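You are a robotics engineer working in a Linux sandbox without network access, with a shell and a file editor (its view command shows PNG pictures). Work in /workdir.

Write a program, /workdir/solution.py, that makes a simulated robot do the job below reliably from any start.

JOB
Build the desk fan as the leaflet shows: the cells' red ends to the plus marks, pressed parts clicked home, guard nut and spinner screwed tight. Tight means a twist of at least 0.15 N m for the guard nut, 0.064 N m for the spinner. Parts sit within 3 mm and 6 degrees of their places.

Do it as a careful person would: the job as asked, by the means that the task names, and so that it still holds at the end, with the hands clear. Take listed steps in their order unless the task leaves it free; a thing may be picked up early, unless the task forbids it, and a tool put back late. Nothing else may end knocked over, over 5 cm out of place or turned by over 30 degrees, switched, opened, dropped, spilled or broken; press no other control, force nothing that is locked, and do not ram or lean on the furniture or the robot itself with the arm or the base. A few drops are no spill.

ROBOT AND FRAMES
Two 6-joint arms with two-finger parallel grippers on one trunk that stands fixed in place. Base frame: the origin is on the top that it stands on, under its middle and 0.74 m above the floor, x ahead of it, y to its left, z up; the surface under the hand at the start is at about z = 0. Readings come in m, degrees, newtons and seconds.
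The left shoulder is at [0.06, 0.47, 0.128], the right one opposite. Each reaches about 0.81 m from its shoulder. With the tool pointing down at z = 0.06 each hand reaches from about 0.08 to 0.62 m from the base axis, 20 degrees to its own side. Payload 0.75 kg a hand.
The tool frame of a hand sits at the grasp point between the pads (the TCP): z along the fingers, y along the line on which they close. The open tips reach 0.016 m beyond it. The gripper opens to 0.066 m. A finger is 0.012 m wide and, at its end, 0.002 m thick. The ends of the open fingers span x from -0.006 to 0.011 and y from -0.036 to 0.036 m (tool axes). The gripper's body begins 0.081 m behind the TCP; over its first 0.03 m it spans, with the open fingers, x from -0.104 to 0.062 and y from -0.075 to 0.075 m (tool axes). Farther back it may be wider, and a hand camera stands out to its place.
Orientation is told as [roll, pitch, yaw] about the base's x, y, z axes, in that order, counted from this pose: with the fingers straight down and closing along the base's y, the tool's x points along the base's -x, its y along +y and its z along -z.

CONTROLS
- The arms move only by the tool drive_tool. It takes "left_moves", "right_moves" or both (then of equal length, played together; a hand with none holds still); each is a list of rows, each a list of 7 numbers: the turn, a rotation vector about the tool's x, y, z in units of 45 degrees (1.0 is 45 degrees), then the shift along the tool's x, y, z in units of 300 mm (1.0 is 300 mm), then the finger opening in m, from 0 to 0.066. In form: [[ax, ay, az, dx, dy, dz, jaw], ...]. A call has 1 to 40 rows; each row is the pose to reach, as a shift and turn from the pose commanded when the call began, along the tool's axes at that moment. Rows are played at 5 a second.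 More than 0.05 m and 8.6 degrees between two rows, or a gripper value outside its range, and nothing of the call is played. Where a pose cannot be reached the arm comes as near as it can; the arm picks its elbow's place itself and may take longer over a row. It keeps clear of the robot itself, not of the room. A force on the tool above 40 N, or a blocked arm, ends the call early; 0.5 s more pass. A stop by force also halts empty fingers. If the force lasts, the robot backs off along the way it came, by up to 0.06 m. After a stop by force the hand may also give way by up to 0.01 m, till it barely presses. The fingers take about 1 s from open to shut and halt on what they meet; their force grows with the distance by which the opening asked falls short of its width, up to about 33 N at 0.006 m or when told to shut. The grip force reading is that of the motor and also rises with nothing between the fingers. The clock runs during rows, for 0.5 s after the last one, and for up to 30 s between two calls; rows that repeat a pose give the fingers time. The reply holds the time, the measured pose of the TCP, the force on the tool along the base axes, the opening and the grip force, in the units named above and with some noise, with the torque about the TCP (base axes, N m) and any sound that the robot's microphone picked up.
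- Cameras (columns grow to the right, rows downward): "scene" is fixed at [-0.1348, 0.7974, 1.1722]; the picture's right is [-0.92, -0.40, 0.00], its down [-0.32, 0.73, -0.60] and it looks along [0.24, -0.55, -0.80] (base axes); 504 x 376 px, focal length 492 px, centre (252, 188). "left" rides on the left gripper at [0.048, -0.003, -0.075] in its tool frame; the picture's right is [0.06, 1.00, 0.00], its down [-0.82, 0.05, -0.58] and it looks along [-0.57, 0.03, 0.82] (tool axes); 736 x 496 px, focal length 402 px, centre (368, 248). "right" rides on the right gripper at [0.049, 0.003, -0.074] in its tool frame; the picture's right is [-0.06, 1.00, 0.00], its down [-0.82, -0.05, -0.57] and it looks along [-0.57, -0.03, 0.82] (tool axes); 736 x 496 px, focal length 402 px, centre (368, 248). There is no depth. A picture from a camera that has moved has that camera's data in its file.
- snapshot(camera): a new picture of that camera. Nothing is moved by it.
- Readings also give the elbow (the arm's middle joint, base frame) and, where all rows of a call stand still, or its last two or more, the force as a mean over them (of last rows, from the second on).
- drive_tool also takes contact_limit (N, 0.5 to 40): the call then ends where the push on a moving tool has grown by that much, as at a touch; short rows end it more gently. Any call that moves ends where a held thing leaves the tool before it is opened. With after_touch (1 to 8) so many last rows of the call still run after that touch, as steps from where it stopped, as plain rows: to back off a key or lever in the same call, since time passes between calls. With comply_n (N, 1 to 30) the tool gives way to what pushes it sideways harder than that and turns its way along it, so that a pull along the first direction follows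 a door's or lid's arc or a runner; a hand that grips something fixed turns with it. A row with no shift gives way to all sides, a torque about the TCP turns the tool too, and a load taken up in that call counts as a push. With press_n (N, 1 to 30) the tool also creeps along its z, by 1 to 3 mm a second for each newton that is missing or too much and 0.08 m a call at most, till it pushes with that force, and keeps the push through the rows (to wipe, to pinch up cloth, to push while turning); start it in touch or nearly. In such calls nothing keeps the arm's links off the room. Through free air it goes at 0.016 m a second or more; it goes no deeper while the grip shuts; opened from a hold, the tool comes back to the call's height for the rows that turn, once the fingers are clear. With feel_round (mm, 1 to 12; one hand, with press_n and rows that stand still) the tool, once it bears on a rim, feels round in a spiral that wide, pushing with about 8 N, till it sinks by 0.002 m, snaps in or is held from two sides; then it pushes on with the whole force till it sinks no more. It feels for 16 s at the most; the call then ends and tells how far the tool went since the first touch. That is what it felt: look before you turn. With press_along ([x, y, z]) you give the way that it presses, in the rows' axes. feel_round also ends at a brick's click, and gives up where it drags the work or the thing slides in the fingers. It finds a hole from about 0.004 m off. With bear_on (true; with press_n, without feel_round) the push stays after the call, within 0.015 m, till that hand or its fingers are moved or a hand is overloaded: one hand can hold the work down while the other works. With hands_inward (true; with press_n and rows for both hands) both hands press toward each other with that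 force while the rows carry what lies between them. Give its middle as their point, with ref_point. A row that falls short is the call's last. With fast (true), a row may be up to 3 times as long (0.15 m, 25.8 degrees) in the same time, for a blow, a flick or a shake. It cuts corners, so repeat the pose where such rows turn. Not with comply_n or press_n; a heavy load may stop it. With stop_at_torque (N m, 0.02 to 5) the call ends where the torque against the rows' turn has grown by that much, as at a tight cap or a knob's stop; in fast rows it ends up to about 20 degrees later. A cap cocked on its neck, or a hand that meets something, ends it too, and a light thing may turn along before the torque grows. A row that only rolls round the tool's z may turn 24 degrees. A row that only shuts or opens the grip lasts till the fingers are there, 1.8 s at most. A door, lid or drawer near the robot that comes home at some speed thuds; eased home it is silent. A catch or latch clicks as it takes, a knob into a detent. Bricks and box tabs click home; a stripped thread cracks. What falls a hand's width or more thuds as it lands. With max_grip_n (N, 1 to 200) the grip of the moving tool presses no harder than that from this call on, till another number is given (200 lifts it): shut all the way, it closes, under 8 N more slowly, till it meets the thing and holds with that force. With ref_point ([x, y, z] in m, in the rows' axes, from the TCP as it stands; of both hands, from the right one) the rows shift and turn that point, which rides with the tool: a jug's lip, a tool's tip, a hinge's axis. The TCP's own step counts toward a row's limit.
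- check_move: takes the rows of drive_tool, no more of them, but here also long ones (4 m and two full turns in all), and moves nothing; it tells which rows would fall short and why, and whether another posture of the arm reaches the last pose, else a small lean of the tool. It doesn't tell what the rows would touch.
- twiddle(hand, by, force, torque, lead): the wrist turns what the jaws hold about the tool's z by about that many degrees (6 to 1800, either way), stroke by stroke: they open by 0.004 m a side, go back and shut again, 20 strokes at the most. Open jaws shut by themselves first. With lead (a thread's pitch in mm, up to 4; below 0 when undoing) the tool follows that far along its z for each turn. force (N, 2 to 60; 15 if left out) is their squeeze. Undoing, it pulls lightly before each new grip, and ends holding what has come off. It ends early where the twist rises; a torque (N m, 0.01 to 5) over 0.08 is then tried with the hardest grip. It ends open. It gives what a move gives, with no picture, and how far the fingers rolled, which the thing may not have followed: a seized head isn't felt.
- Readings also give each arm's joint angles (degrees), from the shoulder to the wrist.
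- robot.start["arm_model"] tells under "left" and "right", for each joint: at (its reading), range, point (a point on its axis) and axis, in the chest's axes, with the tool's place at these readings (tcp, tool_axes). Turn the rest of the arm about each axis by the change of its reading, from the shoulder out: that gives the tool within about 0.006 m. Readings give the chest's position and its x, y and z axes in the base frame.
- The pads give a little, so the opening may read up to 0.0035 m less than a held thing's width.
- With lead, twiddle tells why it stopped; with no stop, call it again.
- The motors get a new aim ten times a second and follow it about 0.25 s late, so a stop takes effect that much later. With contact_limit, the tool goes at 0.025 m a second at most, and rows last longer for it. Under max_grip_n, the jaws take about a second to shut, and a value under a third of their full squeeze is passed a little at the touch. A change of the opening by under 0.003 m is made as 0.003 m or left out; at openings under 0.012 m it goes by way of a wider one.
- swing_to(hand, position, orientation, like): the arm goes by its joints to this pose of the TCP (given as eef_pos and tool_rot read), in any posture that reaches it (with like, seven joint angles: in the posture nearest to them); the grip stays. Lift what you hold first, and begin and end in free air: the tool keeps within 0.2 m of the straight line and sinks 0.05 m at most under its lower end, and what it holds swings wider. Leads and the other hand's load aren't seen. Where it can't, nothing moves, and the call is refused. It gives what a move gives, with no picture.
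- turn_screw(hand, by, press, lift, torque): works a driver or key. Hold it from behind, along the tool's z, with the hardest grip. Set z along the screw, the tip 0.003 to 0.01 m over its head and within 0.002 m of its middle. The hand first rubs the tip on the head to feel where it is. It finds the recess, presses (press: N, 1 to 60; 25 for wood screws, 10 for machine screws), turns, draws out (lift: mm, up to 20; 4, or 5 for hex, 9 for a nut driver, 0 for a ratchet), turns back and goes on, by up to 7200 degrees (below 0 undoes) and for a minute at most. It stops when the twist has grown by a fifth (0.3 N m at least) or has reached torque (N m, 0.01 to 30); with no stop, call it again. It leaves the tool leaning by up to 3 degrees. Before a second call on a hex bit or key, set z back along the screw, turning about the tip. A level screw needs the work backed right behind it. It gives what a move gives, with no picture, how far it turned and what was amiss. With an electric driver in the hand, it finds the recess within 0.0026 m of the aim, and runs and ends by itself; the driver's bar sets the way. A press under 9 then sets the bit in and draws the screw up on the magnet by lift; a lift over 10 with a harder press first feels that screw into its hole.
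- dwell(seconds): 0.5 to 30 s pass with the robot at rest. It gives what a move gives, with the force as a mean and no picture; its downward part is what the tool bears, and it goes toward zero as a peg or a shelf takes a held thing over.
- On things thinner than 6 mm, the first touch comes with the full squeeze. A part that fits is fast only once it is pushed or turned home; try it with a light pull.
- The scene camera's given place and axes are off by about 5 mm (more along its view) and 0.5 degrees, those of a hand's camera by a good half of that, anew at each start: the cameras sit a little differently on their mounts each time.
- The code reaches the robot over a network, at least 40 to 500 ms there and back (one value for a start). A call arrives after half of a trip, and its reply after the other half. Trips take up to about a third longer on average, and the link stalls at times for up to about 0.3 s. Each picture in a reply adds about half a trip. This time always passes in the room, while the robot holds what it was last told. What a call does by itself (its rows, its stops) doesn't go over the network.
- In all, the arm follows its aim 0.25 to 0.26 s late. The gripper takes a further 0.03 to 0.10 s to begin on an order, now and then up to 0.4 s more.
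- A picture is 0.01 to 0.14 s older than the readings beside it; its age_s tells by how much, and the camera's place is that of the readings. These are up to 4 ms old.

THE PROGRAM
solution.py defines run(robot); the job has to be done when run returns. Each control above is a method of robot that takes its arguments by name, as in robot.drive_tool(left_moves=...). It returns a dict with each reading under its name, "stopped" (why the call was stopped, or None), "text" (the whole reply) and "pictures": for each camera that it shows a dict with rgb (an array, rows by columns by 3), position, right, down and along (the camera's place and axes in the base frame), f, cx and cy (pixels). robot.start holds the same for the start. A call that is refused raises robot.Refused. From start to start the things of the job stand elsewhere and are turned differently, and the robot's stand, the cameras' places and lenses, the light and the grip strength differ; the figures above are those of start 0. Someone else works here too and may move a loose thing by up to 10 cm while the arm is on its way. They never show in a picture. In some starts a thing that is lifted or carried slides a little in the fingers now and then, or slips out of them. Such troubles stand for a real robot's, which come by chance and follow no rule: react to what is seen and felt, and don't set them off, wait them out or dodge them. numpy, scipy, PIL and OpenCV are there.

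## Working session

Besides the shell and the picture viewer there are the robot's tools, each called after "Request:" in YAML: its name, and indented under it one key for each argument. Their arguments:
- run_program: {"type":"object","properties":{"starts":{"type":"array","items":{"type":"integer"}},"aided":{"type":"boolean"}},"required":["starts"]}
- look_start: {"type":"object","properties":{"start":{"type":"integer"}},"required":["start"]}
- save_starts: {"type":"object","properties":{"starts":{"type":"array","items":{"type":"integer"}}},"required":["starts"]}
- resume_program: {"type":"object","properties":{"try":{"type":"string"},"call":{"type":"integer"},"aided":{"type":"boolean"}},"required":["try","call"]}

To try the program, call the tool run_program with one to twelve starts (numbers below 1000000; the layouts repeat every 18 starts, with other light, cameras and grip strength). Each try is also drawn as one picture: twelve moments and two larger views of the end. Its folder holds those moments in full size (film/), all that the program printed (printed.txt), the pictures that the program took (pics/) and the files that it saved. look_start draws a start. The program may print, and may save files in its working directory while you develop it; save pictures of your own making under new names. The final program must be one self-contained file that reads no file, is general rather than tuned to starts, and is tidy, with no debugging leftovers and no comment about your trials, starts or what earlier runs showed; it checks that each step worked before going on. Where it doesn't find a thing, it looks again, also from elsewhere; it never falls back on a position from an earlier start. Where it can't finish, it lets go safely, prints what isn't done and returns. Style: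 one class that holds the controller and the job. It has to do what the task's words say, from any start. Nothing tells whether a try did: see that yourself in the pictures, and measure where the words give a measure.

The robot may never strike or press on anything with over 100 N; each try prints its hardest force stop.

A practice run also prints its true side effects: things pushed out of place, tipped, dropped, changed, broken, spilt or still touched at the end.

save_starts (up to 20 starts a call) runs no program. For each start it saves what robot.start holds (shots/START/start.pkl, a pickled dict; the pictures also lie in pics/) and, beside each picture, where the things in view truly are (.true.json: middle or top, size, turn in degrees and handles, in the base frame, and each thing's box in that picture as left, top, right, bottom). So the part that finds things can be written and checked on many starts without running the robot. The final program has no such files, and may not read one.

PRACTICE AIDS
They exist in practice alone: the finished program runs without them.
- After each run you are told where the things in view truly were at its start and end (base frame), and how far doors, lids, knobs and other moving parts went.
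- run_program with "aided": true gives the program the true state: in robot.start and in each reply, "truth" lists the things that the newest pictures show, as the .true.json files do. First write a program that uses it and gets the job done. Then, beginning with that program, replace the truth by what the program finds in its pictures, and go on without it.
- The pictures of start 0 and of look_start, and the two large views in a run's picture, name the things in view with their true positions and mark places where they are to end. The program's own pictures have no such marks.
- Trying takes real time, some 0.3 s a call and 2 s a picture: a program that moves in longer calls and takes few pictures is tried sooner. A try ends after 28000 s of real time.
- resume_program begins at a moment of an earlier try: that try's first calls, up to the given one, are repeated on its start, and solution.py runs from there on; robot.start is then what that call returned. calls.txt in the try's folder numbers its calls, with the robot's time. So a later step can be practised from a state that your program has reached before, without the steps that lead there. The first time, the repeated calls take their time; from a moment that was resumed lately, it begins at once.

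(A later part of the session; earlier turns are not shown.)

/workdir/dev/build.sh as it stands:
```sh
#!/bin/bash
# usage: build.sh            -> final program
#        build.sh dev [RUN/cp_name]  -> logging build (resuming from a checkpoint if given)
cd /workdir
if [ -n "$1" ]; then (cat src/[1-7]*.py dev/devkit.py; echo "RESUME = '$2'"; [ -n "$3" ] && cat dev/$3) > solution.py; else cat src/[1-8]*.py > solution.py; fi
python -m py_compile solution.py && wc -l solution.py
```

```bash
cd /workdir; cat src/60_builder.py
```

```text
# ---------------------------------------------------------------- the robot and the job

STAND = np.array([disc(52, 900)] + [disc(r, top, at[:2]) for at in SHOULDERS.values() for r, top in ((105, 30), (80, 190))])
NEAREST_LEAFLET = (385, -290, 290)
# Poses of the left tool (x, y, z, yaw, lean) that show its half of the mat; the right tool mirrors them.
VANTAGES = np.array([(170, 160, 300, 0, 15), (400, 230, 270, 45, 20), (450, 440, 300, -90, 15),
                     (540, 410, 280, -165, 20), (330, 330, 310, -135, 20), (370, 100, 310, -165, 20)])
DETOURS = np.array([(0, 0, 0, 0, 0), (-30, 30, -30, 20, -5), (-30, -10, -50, -15, 0)])
# Ways to look at a point: the tool's yaw, its lean and the pitch of the arm's plane.
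OUTLOOKS = ((0, 0, 10), (90, 10, 20), (150, 0, 30), (-90, 10, 20))
LEANS = ((0,), (10, -10), (20, -20), (30, -30), (40, -40))
IDEAL_AXIS = np.array([240, 5])
STROKE = (-150, 120)


class Setback(Exception):
    """A step went wrong; another try may put it right."""


def alike(thing, t, mm, degrees):
    """Whether the thing stands at that pose, as far as its looks tell."""
    return (norm(thing.pose[:2, 3] - t[:2, 3]) < mm
            and abs(wrap(yaw_of(thing.pose) - yaw_of(t), thing.kind.period or 1)) < degrees)


def apart(thing, other):
    """The least distance between the outlines of two things, seen from above."""
    return min(distances(a.kind.blocks, upright(a.pose), carry(upright(b.pose, -99), b.kind.rim)).min()
               for a, b in ((thing, other), (other, thing)))


def imagined(name, t):
    return SimpleNamespace(kind=KIT[name], pose=t)


class FanBuilder:
    def __init__(self, robot):
        self.robot, self.reply = robot, robot.start
        self.arms = [self.new_arm(name) for name in SHOULDERS]
        self.parts, self.fan, self.fixtures, self.walls = [], [], [], [wedge(*NEAREST_LEAFLET)]
        self.sightings, self.site, self.last_seen, self.clicks, self.sweeps = [], None, None, 0, 0
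        self.steps = [("finding the parts", "survey"), ("placing the foot", "place_foot")]
        self.steps += [(f"fitting the {'second ' * index}{name}", "install", name, index)
                       for name, sort in KIT.items() for index in range(len(sort.seats))]

    # ------------------------------------------------------------ readings and plain moves

    def new_arm(self, name):
        read = self.read_tool(name)
        return SimpleNamespace(name=name, side=np.sign(SHOULDERS[name][1]), aim=read, adrift=True, parked=False,
                               mount=inverse(read) @ make_view(self.reply["pictures"][name]).pose,
                               offsets=np.zeros(12), doubt=np.diag(OFFSET_SIGMAS ** 2), sag=SAG.copy(),
                               jaw=WIDEST, part=None, grip=None, width=0.0)

    def call(self, control, **arguments):
        """Uses a control, and keeps count of the joints that are heard to click home or to come apart."""
        reply = getattr(self.robot, control)(**arguments)
        heard = str(reply.get("heard"))
        self.clicks += heard.count("snap") - heard.count("pop")
        if control != "snapshot":
            self.reply = reply
        return reply

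    def read_tool(self, name):
        rot = Rotation.from_euler("xyz", self.reply[name + "_tool_rot"], degrees=True).as_matrix()
        return pose(rot, 1000 * np.array(self.reply[name + "_eef_pos"])) @ DOWN

    def read_joints(self, arm):
        return solve(arm.name, self.read_tool(arm.name))

    def joints(self, arm):
        return self.read_joints(arm) + arm.offsets[:6]

    def tool(self, arm):
        """Where the tool truly is."""
        return forward(arm.name, self.joints(arm))

    def gap(self, arm):
        return 1000 * self.reply[arm.name + "_grip_width"]

    def play(self, arm, aims, **options):
        """Commands one tool pose a row. False tells that the arm was stopped or fell short."""
        steps, last, longer = [], arm.aim, 3 if options.get("fast") else 1
        for aim in aims:
            move = twist_of(inverse(last) @ aim)
            count = int(np.ceil(max(norm(move[:3]) / 49, norm(move[3:]) / 8.4, 0.5) / longer))
            steps += [last @ from_twist(move * k / count) for k in range(1, count + 1)]
            last = aim
        arm.parked = False
        for first in range(0, len(steps), 40):
            moves = [twist_of(inverse(arm.aim) @ step) for step in steps[first:first + 40]]
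            rows = [np.r_[move[3:] / 45, move[:3] / 300, arm.jaw / 1000].tolist() for move in moves]
            reply = self.call("drive_tool", **{arm.name + "_moves": rows}, **options)
            arm.aim = steps[first + len(rows) - 1]
            cut = reply["stopped"] or any("as far as" in key for key in reply)
            if cut:
                self.take_command(arm)
            self.check_grip(arm, cut)
            if cut:
                return False
        return True

    def take_command(self, arm):
        """Makes the commanded pose known again after a call that changed it by itself."""
        arm.aim, arm.adrift = self.read_tool(arm.name), True
        angles = Rotation.from_matrix((arm.aim @ DOWN)[:3, :3]).as_euler("xyz", degrees=True)
        try:
            self.call("swing_to", hand=arm.name, position=(arm.aim[:3, 3] / 1000).tolist(), orientation=angles.tolist())
        except self.robot.Refused:
            return
        arm.adrift = False

    def check_grip(self, arm, wait=False):
        """Fingers that have closed further than the part allows have lost it."""
        if arm.part and wait:
            self.play(arm, [arm.aim] * 5)
        if arm.part and self.gap(arm) < min(0.8 * arm.width, arm.width - 1.3):
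            part, arm.part = arm.part, None
            part.pose = upright(self.tool(arm) @ arm.grip)
            self.lose(part, "slipped out of the fingers")

    def follow(self, arm, path, rest=2, free=True):
        """Takes the joints along a path, leading each by its sag and its play, and rests them there."""
        start = here = self.joints(arm)
        heading, aims = np.zeros(6), []
        for q in path:
            moving = np.abs(q - here) > STILL
            heading, here = np.where(moving, np.sign(q - here), heading), np.where(moving, q, here)
            aims.append(here - arm.offsets[:6] + arm.sag + heading * PLAY)
        if rest:
            aims += aims[-1:] * (rest - 1) + [aims[-1] - heading * PLAY * (0, 1, 1, 0, 0, 0)]
        done = self.play(arm, [forward(arm.name, aim) for aim in aims])
        if free and not done and norm((self.tool(arm) - forward(arm.name, here))[:3, 3]) > 12:
            raise Setback(f"the {arm.name} arm was held up on its way")
        if free and done and rest and not arm.adrift:
            trust = ramp(np.abs(here - start).max(), -20, 15)
            arm.sag = np.clip(arm.sag + trust * (here - self.joints(arm)), SAG - 2, SAG + 2)
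        return done

    def glide(self, arm, goal, speed=12, rest=2, free=True):
        """Takes the tool straight to a pose."""
        start = self.tool(arm)
        count = 1 + int(norm(goal[:3, 3] - start[:3, 3]) / 15 + norm(turn_of(inverse(start) @ goal)) / 10)
        return self.follow(arm, paced(arm.name, straight(arm.name, start, goal, count), speed), rest, free)

    def rise(self, arm, by):
        tool = self.tool(arm)
        self.glide(arm, self.lifted(arm, tool, tool[2, 3] + by), speed=20)

    def sink(self, arm, goal, within=0.5, deep=1.0):
        """Comes down on a pose in ever shorter steps, and trims what is left with the waist and the wrist."""
        for tries in range(15):
            tips = shift(*(self.tool(arm) @ TIPS)[:3, 3])
            miss, slackness = tips[:3, 3] - (goal @ TIPS)[:3, 3], 1 + max(tries - 5, 0) / 5
            if abs(miss[2]) > deep * slackness:
                self.glide(arm, raised(goal, 6 if miss[2] > 10 else 2.5 if miss[2] > 4 else 0.3 if miss[2] > 0 else 1))
            elif norm(miss[:2]) > within * slackness:
                q = self.joints(arm)
                q[[0, 4]] -= 0.8 * np.linalg.solve(joint_twists(arm.name, q, tips)[:2, [0, 4]], miss[:2])
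                self.follow(arm, [q])
            else:
                return
        raise Setback(f"the {arm.name} hand does not get to its place")

    def roll(self, arm, by, pace=24, **options):
        """Turns the wrist alone."""
        count = max(1, int(np.ceil(abs(by) / pace)))
        aims = [arm.aim @ rot_z(by * k / count) for k in range(1, count + 1)]
        return self.play(arm, aims + aims[-1:] * 3, fast=abs(by) / count > 8, **options)

    def set_jaw(self, arm, width):
        arm.jaw = float(np.clip(width, 0, WIDEST))
        self.play(arm, [arm.aim] * 2)

    def push(self, arm, force, over=None):
        """Bears down with so many N and without a side load, where the tool is or straight over a pose."""
        goal = self.tool(arm)
        if over is not None:
            goal = raised(over, goal[2, 3] - over[2, 3])
        q = solve(arm.name, goal)
        down = joint_twists(arm.name, q, shift(*(goal @ TIPS)[:3, 3]))[2] * -np.degrees(1) / 1000
        give = np.degrees(down * force / STIFFNESS)
        play = arm.sag + PLAY * np.where(np.abs(down) > 0.05, np.sign(down), 0)
        start, end = solve(arm.name, arm.aim), q - arm.offsets[:6] + play + give
        return self.play(arm, [forward(arm.name, start + (end - start) * min(k / 3, 1)) for k in range(1, 6)])

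    # ------------------------------------------------------------ keeping clear

    def standing(self, *without):
        """The parts on the mat or in the fan, but for those named."""
        return [p for p in self.parts if all(p is not other for other in (*without, *(arm.part for arm in self.arms)))]

    def loose(self, *without):
        return self.standing(*without, *self.fan)

    def clearance(self, tool, gap, things, arm=None):
        """The least distance of a hand, with what that arm holds, from the things and from the room."""
        balls = hand_balls(gap)
        if arm and arm.part:
            points = carry(arm.grip, arm.part.kind.rim)
            balls = np.vstack([balls, np.c_[points, np.zeros(len(points))]])
        points = carry(tool, balls[:, :3])
        rooms = [distances(thing.kind.blocks, thing.pose, points) for thing in things]
        rooms += [(planes[:, :3] @ points.T + planes[:, 3:]).max(0) for planes in self.walls]
        rooms += [distances(STAND, np.eye(4), points)] + [points[:, 2]] * bool(arm)
        return (np.min(rooms, axis=0) - balls[:, 3]).min()

    def lifted(self, arm, tool, level):
        """The pose raised to a level, and drawn toward the shoulder as far as it takes to reach there."""
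        high = raised(tool, max(level - tool[2, 3], 0))
        inward = unit(np.r_[SHOULDERS[arm.name][:2] - tool[:2, 3], 0])
        for pull in range(0, 200, 10):
            if solve(arm.name, shift(*pull * inward) @ high)[2] > JOINT_RANGE[0, 2]:
                return shift(*pull * inward) @ high
        return tool

    def travel(self, arm, goal, rest=2, alone=True):
        """Goes up, over and down to a pose by the lowest way that is clear, the other arm being out of the way."""
        if alone:
            self.park(self.arms[arm is self.arms[0]])
        if arm.adrift:
            self.take_command(arm)
        start, things, ways = self.tool(arm), self.standing() + self.fixtures, []
        for level in (0, 70, 100, 130, 160, 190, 220, 250, 280):
            ends = [self.lifted(arm, end, level) for end in (start, goal)]
            over = np.linspace(*[solve(arm.name, end) for end in ends], 16)
            room = min(self.clearance(forward(arm.name, q), WIDEST, things, arm) for q in over)
            ways.append((min(room, 22) - level / 100, ends, over))
            if room >= 22:
                break
        _, ends, over = max(ways, key=lambda way: way[0])
        legs = [straight(arm.name, start, ends[0], 6), over, straight(arm.name, ends[1], goal, 6)]
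        self.follow(arm, [q for leg in legs if np.ptp(leg, axis=0).max() > 0.01 or leg is over
                          for q in paced(arm.name, leg, 35)], rest)

    def park(self, arm):
        if not arm.parked:
            self.travel(arm, shift(280, 437 * arm.side, 200) @ DOWN, rest=0, alone=False)
            arm.parked = True

    # ------------------------------------------------------------ looking

    def look(self, arm):
        view = make_view(self.call("snapshot", camera=arm.name)["pictures"][arm.name])
        view.arm, view.joints, view.gap = arm, self.read_joints(arm), self.gap(arm)
        return self.orient(view)

    def orient(self, view):
        """Gives the view the camera's pose as the present calibration has it."""
        arm = view.arm
        view.tool, view.read = forward(arm.name, view.joints + arm.offsets[:6]), camera_of(arm, view.joints)
        slopes = np.c_[joint_twists(arm.name, view.joints + arm.offsets[:6], view.read), np.eye(6)]
        view.sigmas = np.sqrt(np.diag(slopes @ arm.doubt @ slopes.T) + (1.5 * SIGHT_SIGMAS) ** 2)
        view.pose = view.read.copy()
        view.mask = finger_mask(view, view.tool, view.gap)
        return view

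    def look_from(self, arm, tools):
        """A view from the first of these poses that is within reach and clear, as a list of one or none."""
        for tool in tools:
            if slack(arm.name, tool) > 0 and self.clearance(tool, WIDEST, self.standing()) > 22:
                arm.jaw = WIDEST
                self.travel(arm, tool)
                return [self.look(arm)]
        return []

    def look_round(self, arm, point, distance):
        """Views of a point from one side after the other."""
        plane = rot_z(bearing(point - SHOULDERS[arm.name]))
        for yaw, lean, pitch in OUTLOOKS:
            tools = [plane @ rot_y(-pitch - more) @ rot_z(arm.side * yaw) @ DOWN @ rot_y(lean) for more in (0, 10, 20, 30, -10)]
            ahead = carry(arm.mount, distance * unit((0, -0.2, 1)))
            yield from self.look_from(arm, [shift(*point - carry(tool, ahead)) @ tool for tool in tools])

    def sweep(self, arm, detour):
        """Views of the arm's half of the mat."""
        views = []
        for vantage in VANTAGES:
            views += self.look_from(arm, [shift(x, arm.side * y, z) @ rot_z(arm.side * yaw) @ DOWN @ rot_y(lean)
                                          for x, y, z, yaw, lean in (vantage + detour, vantage)])
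        return views

    def free_arms(self, point):
        """The arms that hold nothing, the one nearer to the point first."""
        return sorted((arm for arm in self.arms if not arm.part), key=lambda arm: norm(point - SHOULDERS[arm.name]))

    def sight(self, view, thing, reach=0):
        """Fits a thing that stands on the mat to the view, within so many pixels of where it is believed to be."""
        item = body(thing.kind.shape, thing.pose)
        others = [body(p.kind.shape, p.pose, free=False, grow=1.5) for p in self.standing(thing)]
        if reach:
            slide(view, item, others, reach)
        return settle(view, thing.kind, item, others)

    def sight_fingers(self, view):
        """Finds the camera's place in the hand from the fingers in the picture."""
        view.mask, view.pose = None, view.read.copy()
        item = body(fingers_shape(view.gap), view.tool, free=False)
        pixels, _ = best_shift(view, item, [], 36)
        view.pose = view.pose @ shift(*-pixels / 4)
        found = fit([(view, item)], [tie(None, view, view.read, OFFSET_SIGMAS[6:])], reaches=(16, 10, 6, 3))[0]
        if found.share > 0.7:
            self.sightings.append(sighting(found.samples, 0.2 * SIGHT_SIGMAS))
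        self.orient(view)

    def note(self, part, finds):
        """Keeps what the fits tell of the part's place, for calibrating."""
        for found in finds:
            if found.sighting and part.pose[2, 3] == 0:
                found.sighting.spot = part.spot
                self.sightings.append(found.sighting)

    def recalibrate(self, views=()):
        calibrate(self.arms, self.sightings)
        for part in self.loose():
            if any(s.spot is part.spot for s in self.sightings):
                part.pose = upright(part.spot.pose)
        for view in views:
            self.orient(view)

    def missing(self, names=KIT):
        return [name for name in names if sum(p.name == name for p in self.parts) < KIT[name].count]

    def take_stock(self, views, names):
        """Adds the parts of the named kinds that the views agree on, and calibrates on them."""
        reach = 8 + 18 * max((view.sigmas[3:].max() for view in views), default=0)
        finds = []
        for find in (f for view in views for f in hunt(view, names, self.standing())):
            if not any(f.kind is find.kind and alike(f, find.pose, 4, 8) for f in finds):
                find.views = [view for view in views if shown_share(view, find) > 0.5]
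                find.checks = [self.sight(view, find, reach) for view in find.views]
                find.support = sum(check.score or -0.15 * (check.count > 60) for check in find.checks)
                finds.append(find)
        for find in sorted(finds, key=lambda f: -f.support):
            sort = find.kind
            if find.support > 0.3 and self.missing([sort.name]) and all(
                    distances(p.kind.blocks, p.pose, [find.pose[:3, 3]])[0] > 0.5 * sort.core for p in self.loose()):
                cradled = sort.name == "cell" and np.mean(
                    [mat_beside(view, check.pose) for view, check in zip(find.views, find.checks) if check.good]) < 0.15
                part = SimpleNamespace(name=sort.name, kind=sort, pose=upright(find.pose, CRADLE * cradled),
                                       spot=SimpleNamespace(pose=find.pose), seat=None, rise=0.0)
                self.parts.append(part)
                self.note(part, find.checks)
        self.recalibrate(views)

    def lose(self, part, why):
        self.parts = [p for p in self.parts if p is not part]
        self.fan = [p for p in self.fan if p is not part]
        self.last_seen = upright(part.pose)[:3, 3]
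        raise Setback(f"the {part.name} {why}")

    def search(self):
        """Looks for the parts that are missing: first round the place where one was lost, then everywhere."""
        arms = self.free_arms(self.last_seen)
        for view in self.look_round(arms[0], self.last_seen, 300):
            self.take_stock([view], self.missing())
            if not self.missing():
                return
        self.sweeps += 1
        for arm in arms:
            self.take_stock(self.sweep(arm, DETOURS[self.sweeps % len(DETOURS)]), self.missing())
            if not self.missing():
                return
        raise Setback("not found: " + ", ".join(self.missing()))

    def locate(self, arm, part, reach=0):
        """Measures from close by where a part is, and tells whether that is still where it was."""
        view = self.look(arm)
        if part.seat is not None:
            return bool(self.sight_fan(view, part))
        found = self.sight(view, part, reach)
        if not found.good:
            found = self.sight(view, part, 80)
        if not found.good:
            self.lose(part, "is not where it was")
        stayed = alike(part, found.pose, 12, 8)
        part.pose = found.pose if part.kind.period else shift(*found.pose[:3, 3]) @ rot_z(yaw_of(part.pose))
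        part.spot = SimpleNamespace(pose=part.pose)
        return stayed

    def sight_held(self, view, guess, sigmas, reaches):
        """Fits the part in the hand, starting from a guess of how it lies there."""
        view.pose, view.free = view.read.copy(), False
        item = body(view.arm.part.kind.shape, view.tool @ guess)
        found = fit([(view, item)], [tie(None, item, item.pose, sigmas, inverse(guess) @ TIPS)], reaches=reaches)[0]
        found.grip, view.free = inverse(view.tool) @ item.pose, True
        return found

    def measure_grip(self, view):
        """Finds how the part lies in the hand. It may have slid between the pads, or turned about them."""
        arm = view.arm
        found = self.sight_held(view, arm.grip, (1.5, 0.3, 1.5, 1, 2, 1.5), (12, 8, 5, 3))
        if found.share < 0.65:
            slides = [shift(x, 0, z) @ rot_y(turn) for x in (-4, 0, 4) for z in (0, 4, 8) for turn in (-12, 0, 12)]
            others = [self.sight_held(view, TIPS @ s @ inverse(TIPS) @ arm.grip, (3, 0.5, 3, 3, 8, 3), (16, 10, 6, 3))
                      for s in slides]
            found = max(others + [found], key=lambda f: f.share * (f.count > 25) + 0.08 * (f is found))
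        if found.share < 0.45:
            raise Setback(f"the {arm.part.name} is not seen in the hand")
        arm.grip = found.grip @ rot_z(0 if arm.part.kind.period else -yaw_of(inverse(arm.grip) @ found.grip))
        return found

    def fitted(self, name):
        return [p for p in self.fan if p.name == name]

    def place_of(self, part):
        """The part's place in the fan, going by the part that carries it."""
        parent = self.fitted(part.kind.parent)[0]
        return upright(parent.pose @ inverse(parent.seat) @ part.seat, part.seat[2, 3])

    def sight_fan(self, view, doubtful=None):
        """Fits the fan as far as it is built, and moves it to where the hand sees it. False if it is not there.

        A doubtful part is left free to be off its place; the fit of that part is returned."""
        arm, view.pose = view.arm, view.read.copy()
        parts = self.fan + [doubtful] * (doubtful is not None and all(p is not doubtful for p in self.fan))
        bodies = [body(p.kind.shape if p is doubtful else p.kind.built, p.pose) for p in parts]
        ties = [tie(None, view, view.read, view.sigmas), tie(None, bodies[0], upright(parts[0].pose), (3, 3, 0.3, 0.1, 0.1, 3))]
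        for part, item in zip(parts[1:], bodies[1:]):
            carrier = [p.name for p in parts].index(part.kind.parent)
            play = (3, 3, 2, 3, 3, 6) if part is doubtful else (0.15,) * 6 if part.kind.clicks else (0.5, 0.5, 0.5, 0.4, 0.4, 0.8)
            ties.append(tie(bodies[carrier], item, inverse(parts[carrier].seat) @ raised(part.seat, part.rise), play))
        held = [body(arm.part.kind.built, view.tool @ arm.grip, free=False, grow=1.0)] if arm.part else []
        finds = fit([(view, item) for item in bodies], ties, held, (14, 9, 5, 3), most=350)
        sure = [found for found, part in zip(finds, parts) if part is not doubtful]
        if sum(found.count * (found.share - 0.42) for found in sure) < 15:
            return False
        for part, item in zip(parts, bodies):
            part.pose = view.read @ inverse(view.pose) @ item.pose
        return next((found for found, part in zip(finds, parts) if part is doubtful), finds[0])

    def find_fan(self):
        """Looks for the fan from the side, in case it has slid or turned."""
        foot = self.fan[0]
        middle = carry(foot.pose, (0, 15, 40))
        for arm in self.free_arms(middle):
            for view in self.look_round(arm, middle, 250):
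                before, guesses = [p.pose for p in self.fan], []
                for yaw in range(-72, 73, 6):
                    item = body(foot.kind.shape, foot.pose @ on_axis(0) @ rot_z(yaw) @ inverse(on_axis(0)))
                    guesses.append((slide(view, item, [], 170), item.pose))
                for _, guess in sorted(guesses, key=lambda g: -g[0])[:2]:
                    for part in self.fan:
                        part.pose = guess @ raised(part.seat, part.rise)
                    found = self.sight_fan(view)
                    if found and found.share > 0.6 and found.count > 100:
                        return
                for part, t in zip(self.fan, before):
                    part.pose = t
        raise Setback("the fan is not seen")
```

```bash
cd /workdir; cat src/70_job.py src/80_run.py
```

```text
    # ------------------------------------------------------------ picking up and setting down

    def round_about(self, part):
        """What the hand has to keep clear of while it takes the part: not what the part lies on."""
        near = 40 if part.pose[2, 3] > 0 else 0
        fixtures = [f for f in self.fixtures if distances(f.kind.blocks, f.pose, [upright(part.pose)[:3, 3]])[0] > near]
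        return fixtures + (self.standing(part) if part.seat is None else self.loose(part))

    def appraise(self, arm, part, hold, lean, things):
        """How good a grip is, with the fingers leaning about the line on which they close. None if it is no good."""
        grasp = raised(hold.tips, 5 * abs(np.sin(np.radians(lean)))) @ rot_y(lean) @ inverse(TIPS)
        tool = part.pose @ grasp
        reach = min(slack(arm.name, tool), slack(arm.name, raised(tool, 30)))
        if reach < 0:
            return None
        gaps = np.minimum(hold.width + np.array([20, 12, 7] if part.seat is None else [part.kind.opening]), WIDEST)
        room, gap = max((min(self.clearance(tool, gap, things), (gap - hold.width) / 2), gap) for gap in gaps)
        score = min(room, 8) + min(reach, 12) / 2 - abs(lean) / 4 - abs(solve(arm.name, tool)[5]) / 100 - hold.cost
        return SimpleNamespace(score=score, easy=min(room, reach) > 3, arm=arm, width=hold.width, grasp=grasp,
                               gap=gap) if room > 1.5 else None

    def placing(self, arm, part, grip, goal):
        """Of the turns in which a part, held thus, fits a goal, the one that suits the arm best. None if none does."""
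        in_fan, options = goal[2, 3] > 1, []
        things = self.fixtures + (self.loose(part) if in_fan else self.standing(part))
        gap = min(part.kind.grips[0].width + part.kind.opening, WIDEST)
        for turn in part.kind.turns:
            tool = goal @ rot_z(turn) @ inverse(grip)
            reach = min(slack(arm.name, raised(tool, up)) for up in (0, part.kind.entry + 25))
            if reach > 0 and self.clearance(tool, gap, things) > 1:
                room = self.clearance(raised(tool, 8), gap, self.fan if in_fan else things)
                options.append((min(reach, 12) + min(room, 6) - abs(solve(arm.name, tool)[5]) / 60, turn))
        return rot_z(max(options)[1]) if options else None

    def choose(self, part, goals):
        """The best hand and grip to take the part to one of the goals, upright if that can be."""
        things, chosen = self.round_about(part), []
        for leans in LEANS:
            plans = [self.appraise(arm, part, hold, lean, things)
                     for arm in self.free_arms(part.pose[:3, 3]) for hold in part.kind.grips for lean in leans]
            for plan in sorted(filter(None, plans), key=lambda plan: -plan.score):
                if any(self.placing(plan.arm, part, inverse(plan.grasp), goal) is not None for goal in goals):
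                    chosen.append(plan)
                    break
            if chosen and chosen[-1].easy:
                break
        return max(chosen, key=lambda plan: plan.score, default=None)

    def take(self, part, goals):
        """Picks the part up so that it can be brought to one of the goals. Returns the arm, or None if no grip serves."""
        for arm in self.arms:
            if arm.part is part:
                return arm
        plan = self.choose(part, goals)
        if plan is None:
            return None
        arm, tool = plan.arm, part.pose @ plan.grasp
        arm.jaw = WIDEST
        self.travel(arm, self.lifted(arm, tool, tool[2, 3] + 60))
        stayed = self.locate(arm, part, 40)
        if stayed:
            arm.jaw = plan.gap
            over = np.clip(part.kind.height + 8 - (plan.grasp @ TIPS)[2, 3], 15, 22)
            self.glide(arm, raised(part.pose @ plan.grasp, over), speed=20)
            stayed = self.locate(arm, part)
        if not stayed:
            raise Setback(f"the {part.name} has moved")
        self.sink(arm, part.pose @ plan.grasp)
        grip = inverse(self.tool(arm)) @ part.pose
        grip[1, 3] = inverse(plan.grasp)[1, 3]
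        self.set_jaw(arm, 0)
        self.play(arm, [arm.aim] * 2)
        if not max(plan.width - 4, 1) < self.gap(arm) < plan.width + 2:
            self.set_jaw(arm, plan.gap)
            raise Setback(f"the fingers have not got hold of the {part.name}")
        arm.part, arm.grip, arm.width = part, grip, self.gap(arm)
        self.rise(arm, 35)
        self.measure_grip(self.look(arm))
        return arm

    def let_go(self, arm, part):
        self.push(arm, 0)
        arm.part = None
        self.set_jaw(arm, self.gap(arm) + part.kind.opening)
        self.rise(arm, 45)

    def set_down(self, arm, goals):
        """Stands the held part on the mat, at the first of the goals that the arm can serve."""
        part = arm.part
        turns = ((goal, self.placing(arm, part, arm.grip, goal)) for goal in goals)
        goal = next((goal @ turn for goal, turn in turns if turn is not None), None)
        if goal is None:
            raise Setback(f"there is no place to set the {part.name} down")
        self.travel(arm, raised(goal, 25) @ inverse(arm.grip))
        with suppress(Setback):
            self.measure_grip(self.look(arm))
            self.sink(arm, raised(goal, 2) @ inverse(arm.grip), within=1.0)
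        self.glide(arm, raised(goal, -1.5) @ inverse(arm.grip), free=False)
        if arm.part is None:
            raise Setback(f"the {part.name} slipped out of the fingers")
        part.pose, part.seat = upright(self.tool(arm) @ arm.grip), None
        self.let_go(arm, part)
        self.locate(arm, part, 30)

    def hinders(self, thing, site, margin=0):
        """Whether a part would lie under the foot, or too near the guards when its turn comes."""
        guard, names = imagined("back guard", site @ on_axis(0)), list(KIT)
        if norm((thing.pose - site)[:2, 3]) > thing.kind.radius + 190:
            return False
        if names.index(thing.kind.name) > names.index("back guard") and (
                apart(thing, guard) < 12 + margin
                or distances(guard.kind.blocks, guard.pose, [thing.pose[:3, 3]])[0] < 58 + margin):
            return True
        return apart(thing, imagined("foot", site)) < 22 + margin

    def free_spots(self, part):
        """Some clear places for the part, within easy reach and not far from where it is."""
        here, spots = part.pose[:2, 3], []
        others = self.standing(part) + self.fixtures
        places = [np.array([x, y]) for x in range(120, 521, 20) for y in range(-420, 421, 20)]
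        for at in sorted(places, key=lambda at: norm(at - here)):
            spot = imagined(part.name, shift(*at) @ rot_z(yaw_of(part.pose)))
            rim = carry(spot.pose, spot.kind.rim)
            if (240 < min(norm(at - shoulder[:2]) for shoulder in SHOULDERS.values()) < 500
                    and all(norm(at - other[:2, 3]) > 30 for other in spots)
                    and distances(STAND, np.eye(4), rim).min() > 75
                    and all((planes[:, :3] @ rim.T + planes[:, 3:]).max(0).min() > 40 for planes in self.walls)
                    and not self.hinders(spot, self.site, 12) and all(apart(spot, other) > 28 for other in others)):
                spots.append(spot.pose)
                if len(spots) == 10:
                    break
        return spots

    def put_aside(self, part):
        spots = self.free_spots(part)
        arm = self.take(part, spots)
        if arm is None:
            raise Setback(f"the {part.name} cannot be moved aside")
        self.set_down(arm, spots)

    # ------------------------------------------------------------ joining

    def line_up(self, arm):
        """Measures the part in the hand and the fan under it, in one picture."""
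        view = self.look(arm)
        self.measure_grip(view)
        if not self.sight_fan(view):
            self.find_fan()
            raise Setback("the fan had moved")

    def insert(self, arm, seat):
        """Lowers the held part into its seat, pushes it down there and lets go."""
        part, sort = arm.part, arm.part.kind
        turn = self.placing(arm, part, arm.grip, self.fan[0].pose @ seat)
        if turn is None:
            raise Setback(f"the {part.name} cannot reach its place as it is held")
        part.seat, clicks = seat @ turn, self.clicks

        def tool(up):
            return raised(self.place_of(part), up) @ inverse(arm.grip)

        def height():
            return self.tool(arm)[2, 3] - tool(0)[2, 3]

        self.travel(arm, tool(sort.entry + 22))
        self.line_up(arm)
        self.sink(arm, tool(sort.entry + 8), within=1.0, deep=2.0)
        self.line_up(arm)
        self.sink(arm, tool(sort.entry + 2))
        for up in range(sort.entry - 2, -1, -3):
            self.glide(arm, tool(up), free=False)
            if height() > up + 4 or self.clicks > clicks:
                break
        firm = sort.clicks and sort.name != "clip"
        for force in (4, 7, 11, 15, 19, 23, 27) if firm else (3, 3, 4):
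            if self.clicks > clicks or not self.push(arm, force, tool(0)) or (force > 10 and height() > sort.stall):
                break
        if self.clicks <= clicks and height() > sort.stall:
            self.push(arm, 0)
            self.rise(arm, sort.entry + 15)
            raise Setback(f"the {part.name} does not go in")
        part.rise = max(height(), 0) if sort.thread or (sort.name == "clip" and self.clicks <= clicks) else 0.0
        part.pose = raised(self.place_of(part), part.rise)
        self.fan.append(part)
        self.let_go(arm, part)
        if self.clicks <= clicks:
            self.verify(arm, part)

    def verify(self, arm, part):
        """Makes sure that the part sits at its place; one that does not is no longer counted to the fan."""
        doubts = 0
        for view in chain([self.look(arm)], self.look_round(arm, carry(part.pose, part.kind.shape.middle), 200)):
            part.pose = raised(self.place_of(part), part.rise)
            found = self.sight_fan(view, part)
            if found and found.count > 25 and found.share > 0.5:
                miss = twist_of(inverse(raised(self.place_of(part), part.rise)) @ part.pose)
                if (norm(miss[:2]) < 2 and abs(miss[2]) < 2.5 and norm(miss[3:5]) < 3.5
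                        and (part.kind.period != 180 or abs(miss[5]) < 4)):
                    return
                doubts += 1
                if doubts == 2:
                    self.fan = [p for p in self.fan if p is not part]
                    raise Setback(f"the {part.name} sits askew")
        self.lose(part, "is not in its place")

    def twist(self, arm):
        return self.reply[arm.name + "_moment"][2]

    def screw_grip(self, arm, part):
        """The upright tool on the part's axis, its wrist turned back for a stroke."""
        tool = raised(self.place_of(part), part.rise + part.kind.grips[0].tips[2, 3] + TIPS[2, 3]) @ DOWN
        return tool @ rot_z(STROKE[0] - solve(arm.name, tool)[5])

    def stroke(self, arm, part, frictions):
        """Turns the gripped part as far as the wrist goes, and tells whether it has come tight.

        Pressing down keeps the foot from turning along. The twist of free strokes is the wrist's own friction."""
        needed = np.median(frictions) + part.kind.thread[1]
        while self.read_joints(arm)[5] < STROKE[1] - 5:
            self.push(arm, 6)
            free = self.roll(arm, STROKE[1] - self.read_joints(arm)[5], pace=8, stop_at_torque=0.04)
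            if free and self.twist(arm) < np.median(frictions) + 0.08:
                frictions.append(self.twist(arm))
                break
            self.push(arm, 9)
            twists = [0.0]
            while len(twists) < 9 or (twists[-1] > needed - 0.05 and self.read_joints(arm)[5] < JOINT_RANGE[1, 5]):
                self.roll(arm, 3)
                twists.append(self.twist(arm))
                if min(twists[-2:]) > needed:
                    return True
        return False

    def screw(self, part):
        """Turns a threaded part down, stroke by stroke, until it is tight on its seat."""
        arm = max(self.free_arms(part.pose[:3, 3]), key=lambda arm: slack(arm.name, self.screw_grip(arm, part)) - 5 * arm.parked)
        wide, frictions = part.kind.grips[0].width + part.kind.opening - 1, [0.06]
        arm.jaw = wide
        self.travel(arm, raised(self.screw_grip(arm, part), 25))
        for _ in range(14):
            found = self.sight_fan(self.look(arm), part)
            if not found:
                self.find_fan()
                raise Setback("the fan had moved")
            if found.share > 0.6:
                part.rise = max((part.rise + part.pose[2, 3] - self.fitted("pod")[0].pose[2, 3]
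                                 + self.fitted("pod")[0].seat[2, 3] - part.seat[2, 3]) / 2, 0)
            self.sink(arm, self.screw_grip(arm, part))
            self.set_jaw(arm, 0)
            self.push(arm, 3)
            if abs(self.gap(arm) + 1.5 - part.kind.grips[0].width) > 3:
                self.set_jaw(arm, wide)
                self.verify(arm, part)
                raise Setback(f"the fingers have not got hold of the {part.name}")
            tight = self.stroke(arm, part, frictions)
            part.rise = max(part.rise - (self.read_joints(arm)[5] - STROKE[0]) / 360 * part.kind.thread[0], 0)
            self.push(arm, 0)
            self.set_jaw(arm, wide)
            self.glide(arm, raised(self.tool(arm), 5), free=False)
            if tight:
                break
            self.roll(arm, STROKE[0] - self.read_joints(arm)[5])
        else:
            raise Setback(f"the {part.name} does not come tight")
        part.rise = 0.0
        self.rise(arm, 40)
        self.find_fan()
        self.verify(arm, part)

    def pressing_pose(self, arm, part, lean):
        """Where the tool is when its finger tips bear on the part's top, the hand leaning toward its shoulder."""
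        top = raised(self.place_of(part), part.rise + part.kind.top[1])
        facing = wrap(bearing(top[:3, 3] - SHOULDERS[arm.name]) - yaw_of(top))
        turn = 180 * (abs(facing) > 90) if part.kind.period else facing
        return top @ rot_z(turn) @ DOWN @ rot_y(-lean) @ inverse(TIPS) @ shift(-4 * (lean > 0))

    def clicks_due(self):
        return sum(part.kind.clicks for part in self.fan) - self.clicks

    def press(self, parts):
        """Presses on one part, or with both hands alike on two, until nothing is left to click home."""
        lean, most, step = (20, 21, 2.5) if len(parts) == 2 else (0, 31, 4.5)

        def ease(arms):
            tools = [self.pressing_pose(arm, part, lean) for arm, part in zip(arms, parts)]
            wrists = [carry(tool, (0, 0, -130)) for tool in tools]
            return min(min(slack(arm.name, raised(tool, 25)), 10) for arm, tool in zip(arms, tools)) + norm(wrists[0] - wrists[-1]) / 5

        arms, jobs = max(permutations(self.arms, len(parts)), key=ease), []
        for arm, part in zip(arms, parts):
            back = shift(*6 * lean * unit((SHOULDERS[arm.name] - part.pose[:3, 3]) * (1, 1, 0)))
            arm.jaw = part.kind.top[0]
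            self.travel(arm, back @ raised(self.pressing_pose(arm, part, lean), 30), alone=not jobs)
            self.glide(arm, raised(self.pressing_pose(arm, part, lean), 25), speed=25)
            if not self.sight_fan(self.look(arm)):
                self.find_fan()
                raise Setback("the fan had moved")
            goal = self.pressing_pose(arm, part, lean)
            jobs.append((arm, goal, back @ raised(goal, 30)))
            if len(jobs) < len(parts):
                self.glide(arm, jobs[-1][2], speed=25)
        for arm, goal, _ in reversed(jobs):
            self.glide(arm, raised(goal, 25), speed=25)
            self.sink(arm, raised(goal, 3))
        force = 0.0
        while self.clicks_due() > 0 and force < most:
            force += step
            if not all([self.push(arm, force, goal) for arm, goal, _ in jobs]):
                break
        for force in [*np.arange(force - 5, 2, -5)] * (len(parts) - 1) + [0]:
            for arm, _, _ in jobs:
                self.push(arm, force)
        for arm, goal, away in jobs:
            self.glide(arm, raised(goal, 25), speed=20)
            self.glide(arm, away, speed=25)
        for part in parts:
            part.rise *= bool(part.kind.thread)

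    def make_fast(self):
        """Presses on the fan until every joint that clicks has been heard to, or has borne the full force.

        One clip alone is not pressed, since that would lever the pod out of the yoke."""
        clips = self.fitted("clip")
        axial = [p for p in self.fan[1:] if norm((p.seat - on_axis(0))[:2, 3]) < 1][-1:]
        newest = clips if self.fan[-1].name == "clip" else self.fan[-1:]
        for parts in (newest, axial, clips):
            if self.clicks_due() > 0 and parts:
                self.press(parts)
        if self.clicks_due() > 0:
            for part in newest:
                self.verify(self.free_arms(part.pose[:3, 3])[0], part)
        self.clicks += self.clicks_due()

    # ------------------------------------------------------------ the steps

    def survey(self):
        """Finds the parts, the leaflet and what else is on the mat, and calibrates the arms on the way."""
        sweeps = [self.sweep(arm, DETOURS[self.sweeps % len(DETOURS)]) for arm in self.arms]
        views, self.sweeps = sweeps[0] + sweeps[1], self.sweeps + 1
        for view in sweeps[0][:2] + sweeps[1][:2]:
            self.sight_fingers(view)
        self.recalibrate(views)
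        for names in (["foot"], ["back guard", "front guard", "propeller"], ["pod", "yoke", "lid", "cell", "cap"],
                      ["nut", "spinner", "knob", "clip"]):
            self.take_stock(views, self.missing(names))
        if self.missing():
            raise Setback("not found: " + ", ".join(self.missing()))
        bare, covered = np.any([read_mat(view, self.parts) for view in views], axis=0)
        self.fixtures, leaflet = find_fixtures(covered & ~bare), find_leaflet(covered & ~bare)
        if leaflet:
            self.walls = [wedge(*leaflet), np.array([[-1, 0, 0, leaflet[0] + 185]])]

    def choose_site(self):
        """Where to build: in reach of both hands, with the guards' ears pointing ahead, and with little in the way."""
        options = []
        for x, y, yaw in product(range(220, 291, 10), range(-30, 41, 5), (180, 0)):
            site = shift(x, y) @ rot_z(yaw) @ inverse(on_axis(0))
            far = max(norm(shoulder[:2] - (x, y)) for shoulder in SHOULDERS.values())
            if far < 532:
                room = min([apart(imagined("foot", site), fixture) for fixture in self.fixtures] + [8])
                moves = sum(1 + p.kind.radius / 30 for p in self.parts if p.name != "foot" and self.hinders(p, site))
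                options.append((moves - 3 * room + norm(IDEAL_AXIS - (x, y)) / 25 + (yaw == 0), site))
        return min(options, key=lambda option: option[0])[1]

    def place_foot(self):
        """Clears the site, stands the foot on it, and calibrates both arms closely there."""
        foot = next(p for p in self.parts if p.name == "foot")
        if self.site is None:
            self.site = self.choose_site()
        for part in [arm.part for arm in self.arms if arm.part and arm.part is not foot] + self.loose(foot):
            if any(arm.part is part for arm in self.arms) or self.hinders(part, self.site):
                self.put_aside(part)
        if any(arm.part is foot for arm in self.arms) or not alike(foot, self.site, 8, 6):
            arm = self.take(foot, [self.site])
            if arm is None:
                raise Setback("the foot cannot be brought to the site")
            self.set_down(arm, [self.site])
        for arm in sorted(self.arms, key=lambda arm: arm.parked):
            finds = [self.sight(view, foot, 40) for view in self.look_round(arm, foot.pose[:3, 3], 190)]
            if sum(found.good and alike(foot, found.pose, 8, 3) for found in finds) < 2:
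                self.lose(foot, "is not on the site")
            self.note(foot, finds)
        self.recalibrate()
        foot.seat = np.eye(4)
        self.fan.append(foot)

    def install(self, name, index):
        """Brings a part to its seat in the fan and makes it fast there."""
        sort = KIT[name]
        if len(self.fitted(name)) <= index:
            goal = self.fan[0].pose @ sort.seats[index]
            part = min((p for p in self.parts if p.name == name and all(p is not q for q in self.fan)),
                       key=lambda p: norm((p.pose - goal)[:2, 3]) * all(arm.part is not p for arm in self.arms))
            arm = self.take(part, [goal])
            if arm is None:
                self.put_aside(part)
                raise Setback(f"the {name} has to be gripped anew")
            self.insert(arm, sort.seats[index])
        if sort.thread:
            self.screw(self.fan[-1])
        if name != "clip" or index == 1:
            self.make_fast()

    def recover(self, put_down):
        """Gets the hands clear after a setback, and finds what has been lost."""
        for arm in self.arms:
            if not arm.parked and self.tool(arm)[2, 3] < 210:
                if not arm.part:
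                    self.set_jaw(arm, self.gap(arm) + 6)
                self.rise(arm, 30)
            if arm.part and put_down:
                self.put_aside(arm.part)
        if self.last_seen is not None and self.missing():
            self.search()

    def persist(self, label, method, *arguments):
        for attempt in range(8):
            try:
                if attempt:
                    self.recover(put_down=attempt % 3 == 2)
                getattr(self, method)(*arguments)
                return True
            except (Setback, self.robot.Refused) as trouble:
                print(f"Trouble with {label}: {trouble}.")
        return False

    def build(self):
        while self.steps and self.persist(*self.steps[0]):
            self.steps.pop(0)
        for arm in self.arms:
            with suppress(Setback, self.robot.Refused):
                if arm.part:
                    self.put_aside(arm.part)
            with suppress(Setback, self.robot.Refused):
                self.park(arm)
        print("Not done: " + ", ".join(step[0] for step in self.steps) + "." if self.steps else "The fan is built.")


def run(robot):
    FanBuilder(robot).build()
```

```bash
cd /workdir; dev/build.sh dev
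```

```text
2079 solution.py
```

Request:
run_program:
  starts: [2,4]
  aided: true

```text
start 2: the program ran to its end; ended at 1183 s after 637 calls; force stops 0; side effects: none; picture: runs/022_start2/film.png
truly, at the start (base frame, m): weighted foot middle [0.243, 0.025, 0.017], turned 66.0 degrees; back guard middle [0.415, 0.205, 0.022], turned -90.0 degrees; three-blade propeller middle [0.542, 0.433, 0.01], turned 103.0 degrees; front guard middle [0.398, -0.169, 0.021], turned -87.0 degrees; long cell middle [0.21, 0.385, 0.009], turned 10.0 degrees; long cell middle [0.341, 0.364, 0.009], turned 178.0 degrees; battery lid middle [0.125, 0.17, 0.009], turned 4.0 degrees; speed knob middle [0.445, 0.352, 0.007], turned -139.0 degrees; yoke middle [0.426, 0.071, 0.029], turned 157.0 degrees; motor pod middle [0.338, -0.326, 0.044], turned 0.0 degrees; guard nut middle [0.392, -0.402, 0.006], turned 171.0 degrees; spinner middle [0.529, -0.3, 0.008], turned 127.0 degrees; centre cap middle [0.523, -0.403, 0.005], turned 89.0 degrees; long cell rest middle [0.275, 0.155, 0.004], turned -90.0 degrees; desk fan leaflet middle [0.589, 0.02, 0.133], turned -90.0 degrees; yoke rest middle [0.275, -0.115, 0.006], turned -90.0 degrees
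truly, at the end (base frame, m): weighted foot middle [0.241, 0.036, 0.017], turned 179.0 degrees; back guard middle [0.24, 0.003, 0.114], turned 179.0 degrees; three-blade propeller middle [0.515, 0.42, 0.01], turned 104.0 degrees; front guard middle [0.398, -0.169, 0.021], turned -87.0 degrees; battery lid middle [0.241, 0.066, 0.024], turned 180.0 degrees; yoke middle [0.241, 0.003, 0.05], turned 179.0 degrees; motor pod middle [0.241, 0.003, 0.092], turned -1.0 degrees; guard nut middle [0.241, 0.003, 0.101], turned -128.0 degrees; spinner middle [0.529, -0.3, 0.008], turned 127.0 degrees; centre cap middle [0.523, -0.403, 0.005], turned 89.0 degrees; scent pad middle [0.31, 0.53, 0.005], turned -90.0 degrees; scent cap middle [0.365, 0.565, 0.007], turned -90.0 degrees; speed wheel middle [0.31, 0.6, 0.006], turned -90.0 degrees; back grille middle [0.445, 0.58, 0.015], turned -90.0 degrees; short cell middle [0.32, 0.675, 0.013], turned -90.0 degrees; short cell rest middle [0.32, 0.675, 0.004], turned 0.0 degrees
Trouble with fitting the lid: the lid is not where it was.
Trouble with fitting the propeller: the fan had moved.
Trouble with fitting the propeller: the fan had moved.
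Trouble with fitting the propeller: the fan had moved.
Trouble with fitting the propeller: the fan had moved.
Trouble with fitting the propeller: the fan had moved.
Trouble with fitting the propeller: the fan had moved.
Trouble with fitting the propeller: the fan had moved.
Trouble with fitting the propeller: the fan had moved.
Not done: fitting the propeller, fitting the spinner, fitting the front guard, fitting the clip, fitting the second clip, fitting the cap.

start 4: the program ran to its end; ended at 1406 s after 769 calls; force stops 0; side effects: none; picture: runs/022_start4/film.png
truly, at the start (base frame, m): weighted foot middle [0.329, 0.073, 0.017], turned 83.0 degrees; back guard middle [0.415, 0.255, 0.022], turned -90.0 degrees; three-blade propeller middle [0.316, 0.471, 0.01], turned -84.0 degrees; front guard middle [0.382, -0.102, 0.021], turned -86.0 degrees; long cell middle [0.104, 0.201, 0.009], turned 167.0 degrees; long cell middle [0.2, 0.137, 0.009], turned -23.0 degrees; battery lid middle [0.107, 0.285, 0.009], turned -97.0 degrees; speed knob middle [0.442, 0.139, 0.007], turned 112.0 degrees; yoke middle [0.389, -0.25, 0.029], turned -173.0 degrees; motor pod middle [0.298, -0.269, 0.044], turned -111.0 degrees; guard nut middle [0.216, -0.155, 0.006], turned -6.0 degrees; spinner middle [0.384, -0.319, 0.008], turned -83.0 degrees; rim clip middle [0.33, -0.339, 0.007], turned -152.0 degrees; rim clip middle [0.485, -0.207, 0.007], turned -155.0 degrees; centre cap middle [0.547, -0.205, 0.005], turned -38.0 degrees; yoke rest middle [0.275, -0.065, 0.006], turned -90.0 degrees
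truly, at the end (base frame, m): weighted foot middle [0.243, 0.037, 0.017], turned 178.0 degrees; back guard middle [0.242, 0.005, 0.114], turned 178.0 degrees; three-blade propeller middle [0.31, 0.419, 0.01], turned -83.0 degrees; front guard middle [0.382, -0.102, 0.021], turned -86.0 degrees; battery lid middle [0.244, 0.067, 0.024], turned -2.0 degrees; speed knob middle [0.193, -0.015, 0.029], turned 69.0 degrees; yoke middle [0.242, 0.004, 0.05], turned 178.0 degrees; motor pod middle [0.242, 0.004, 0.092], turned 178.0 degrees; guard nut middle [0.242, 0.004, 0.101], turned -8.0 degrees; spinner middle [0.384, -0.319, 0.008], turned -83.0 degrees; rim clip middle [0.33, -0.339, 0.007], turned -152.0 degrees; centre cap middle [0.547, -0.205, 0.005], turned -38.0 degrees; scent cap middle [0.365, 0.615, 0.007], turned -90.0 degrees; speed wheel middle [0.31, 0.65, 0.006], turned -90.0 degrees; long cell rest middle [0.275, 0.205, 0.004], turned -90.0 degrees; back grille middle [0.445, 0.63, 0.015], turned -90.0 degrees
Trouble with fitting the cell: the cell sits askew.
Trouble with fitting the second cell: the cell is not where it was.
Trouble with fitting the second cell: the cell sits askew.
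Trouble with fitting the propeller: the fan had moved.
Trouble with fitting the propeller: the fan had moved.
Trouble with fitting the propeller: the fan had moved.
Trouble with fitting the propeller: the fan had moved.
Trouble with fitting the propeller: the fan had moved.
Trouble with fitting the propeller: the fan had moved.
Trouble with fitting the propeller: the fan had moved.
Trouble with fitting the propeller: the fan had moved.
Not done: fitting the propeller, fitting the spinner, fitting the front guard, fitting the clip, fitting the second clip, fitting the cap.
```

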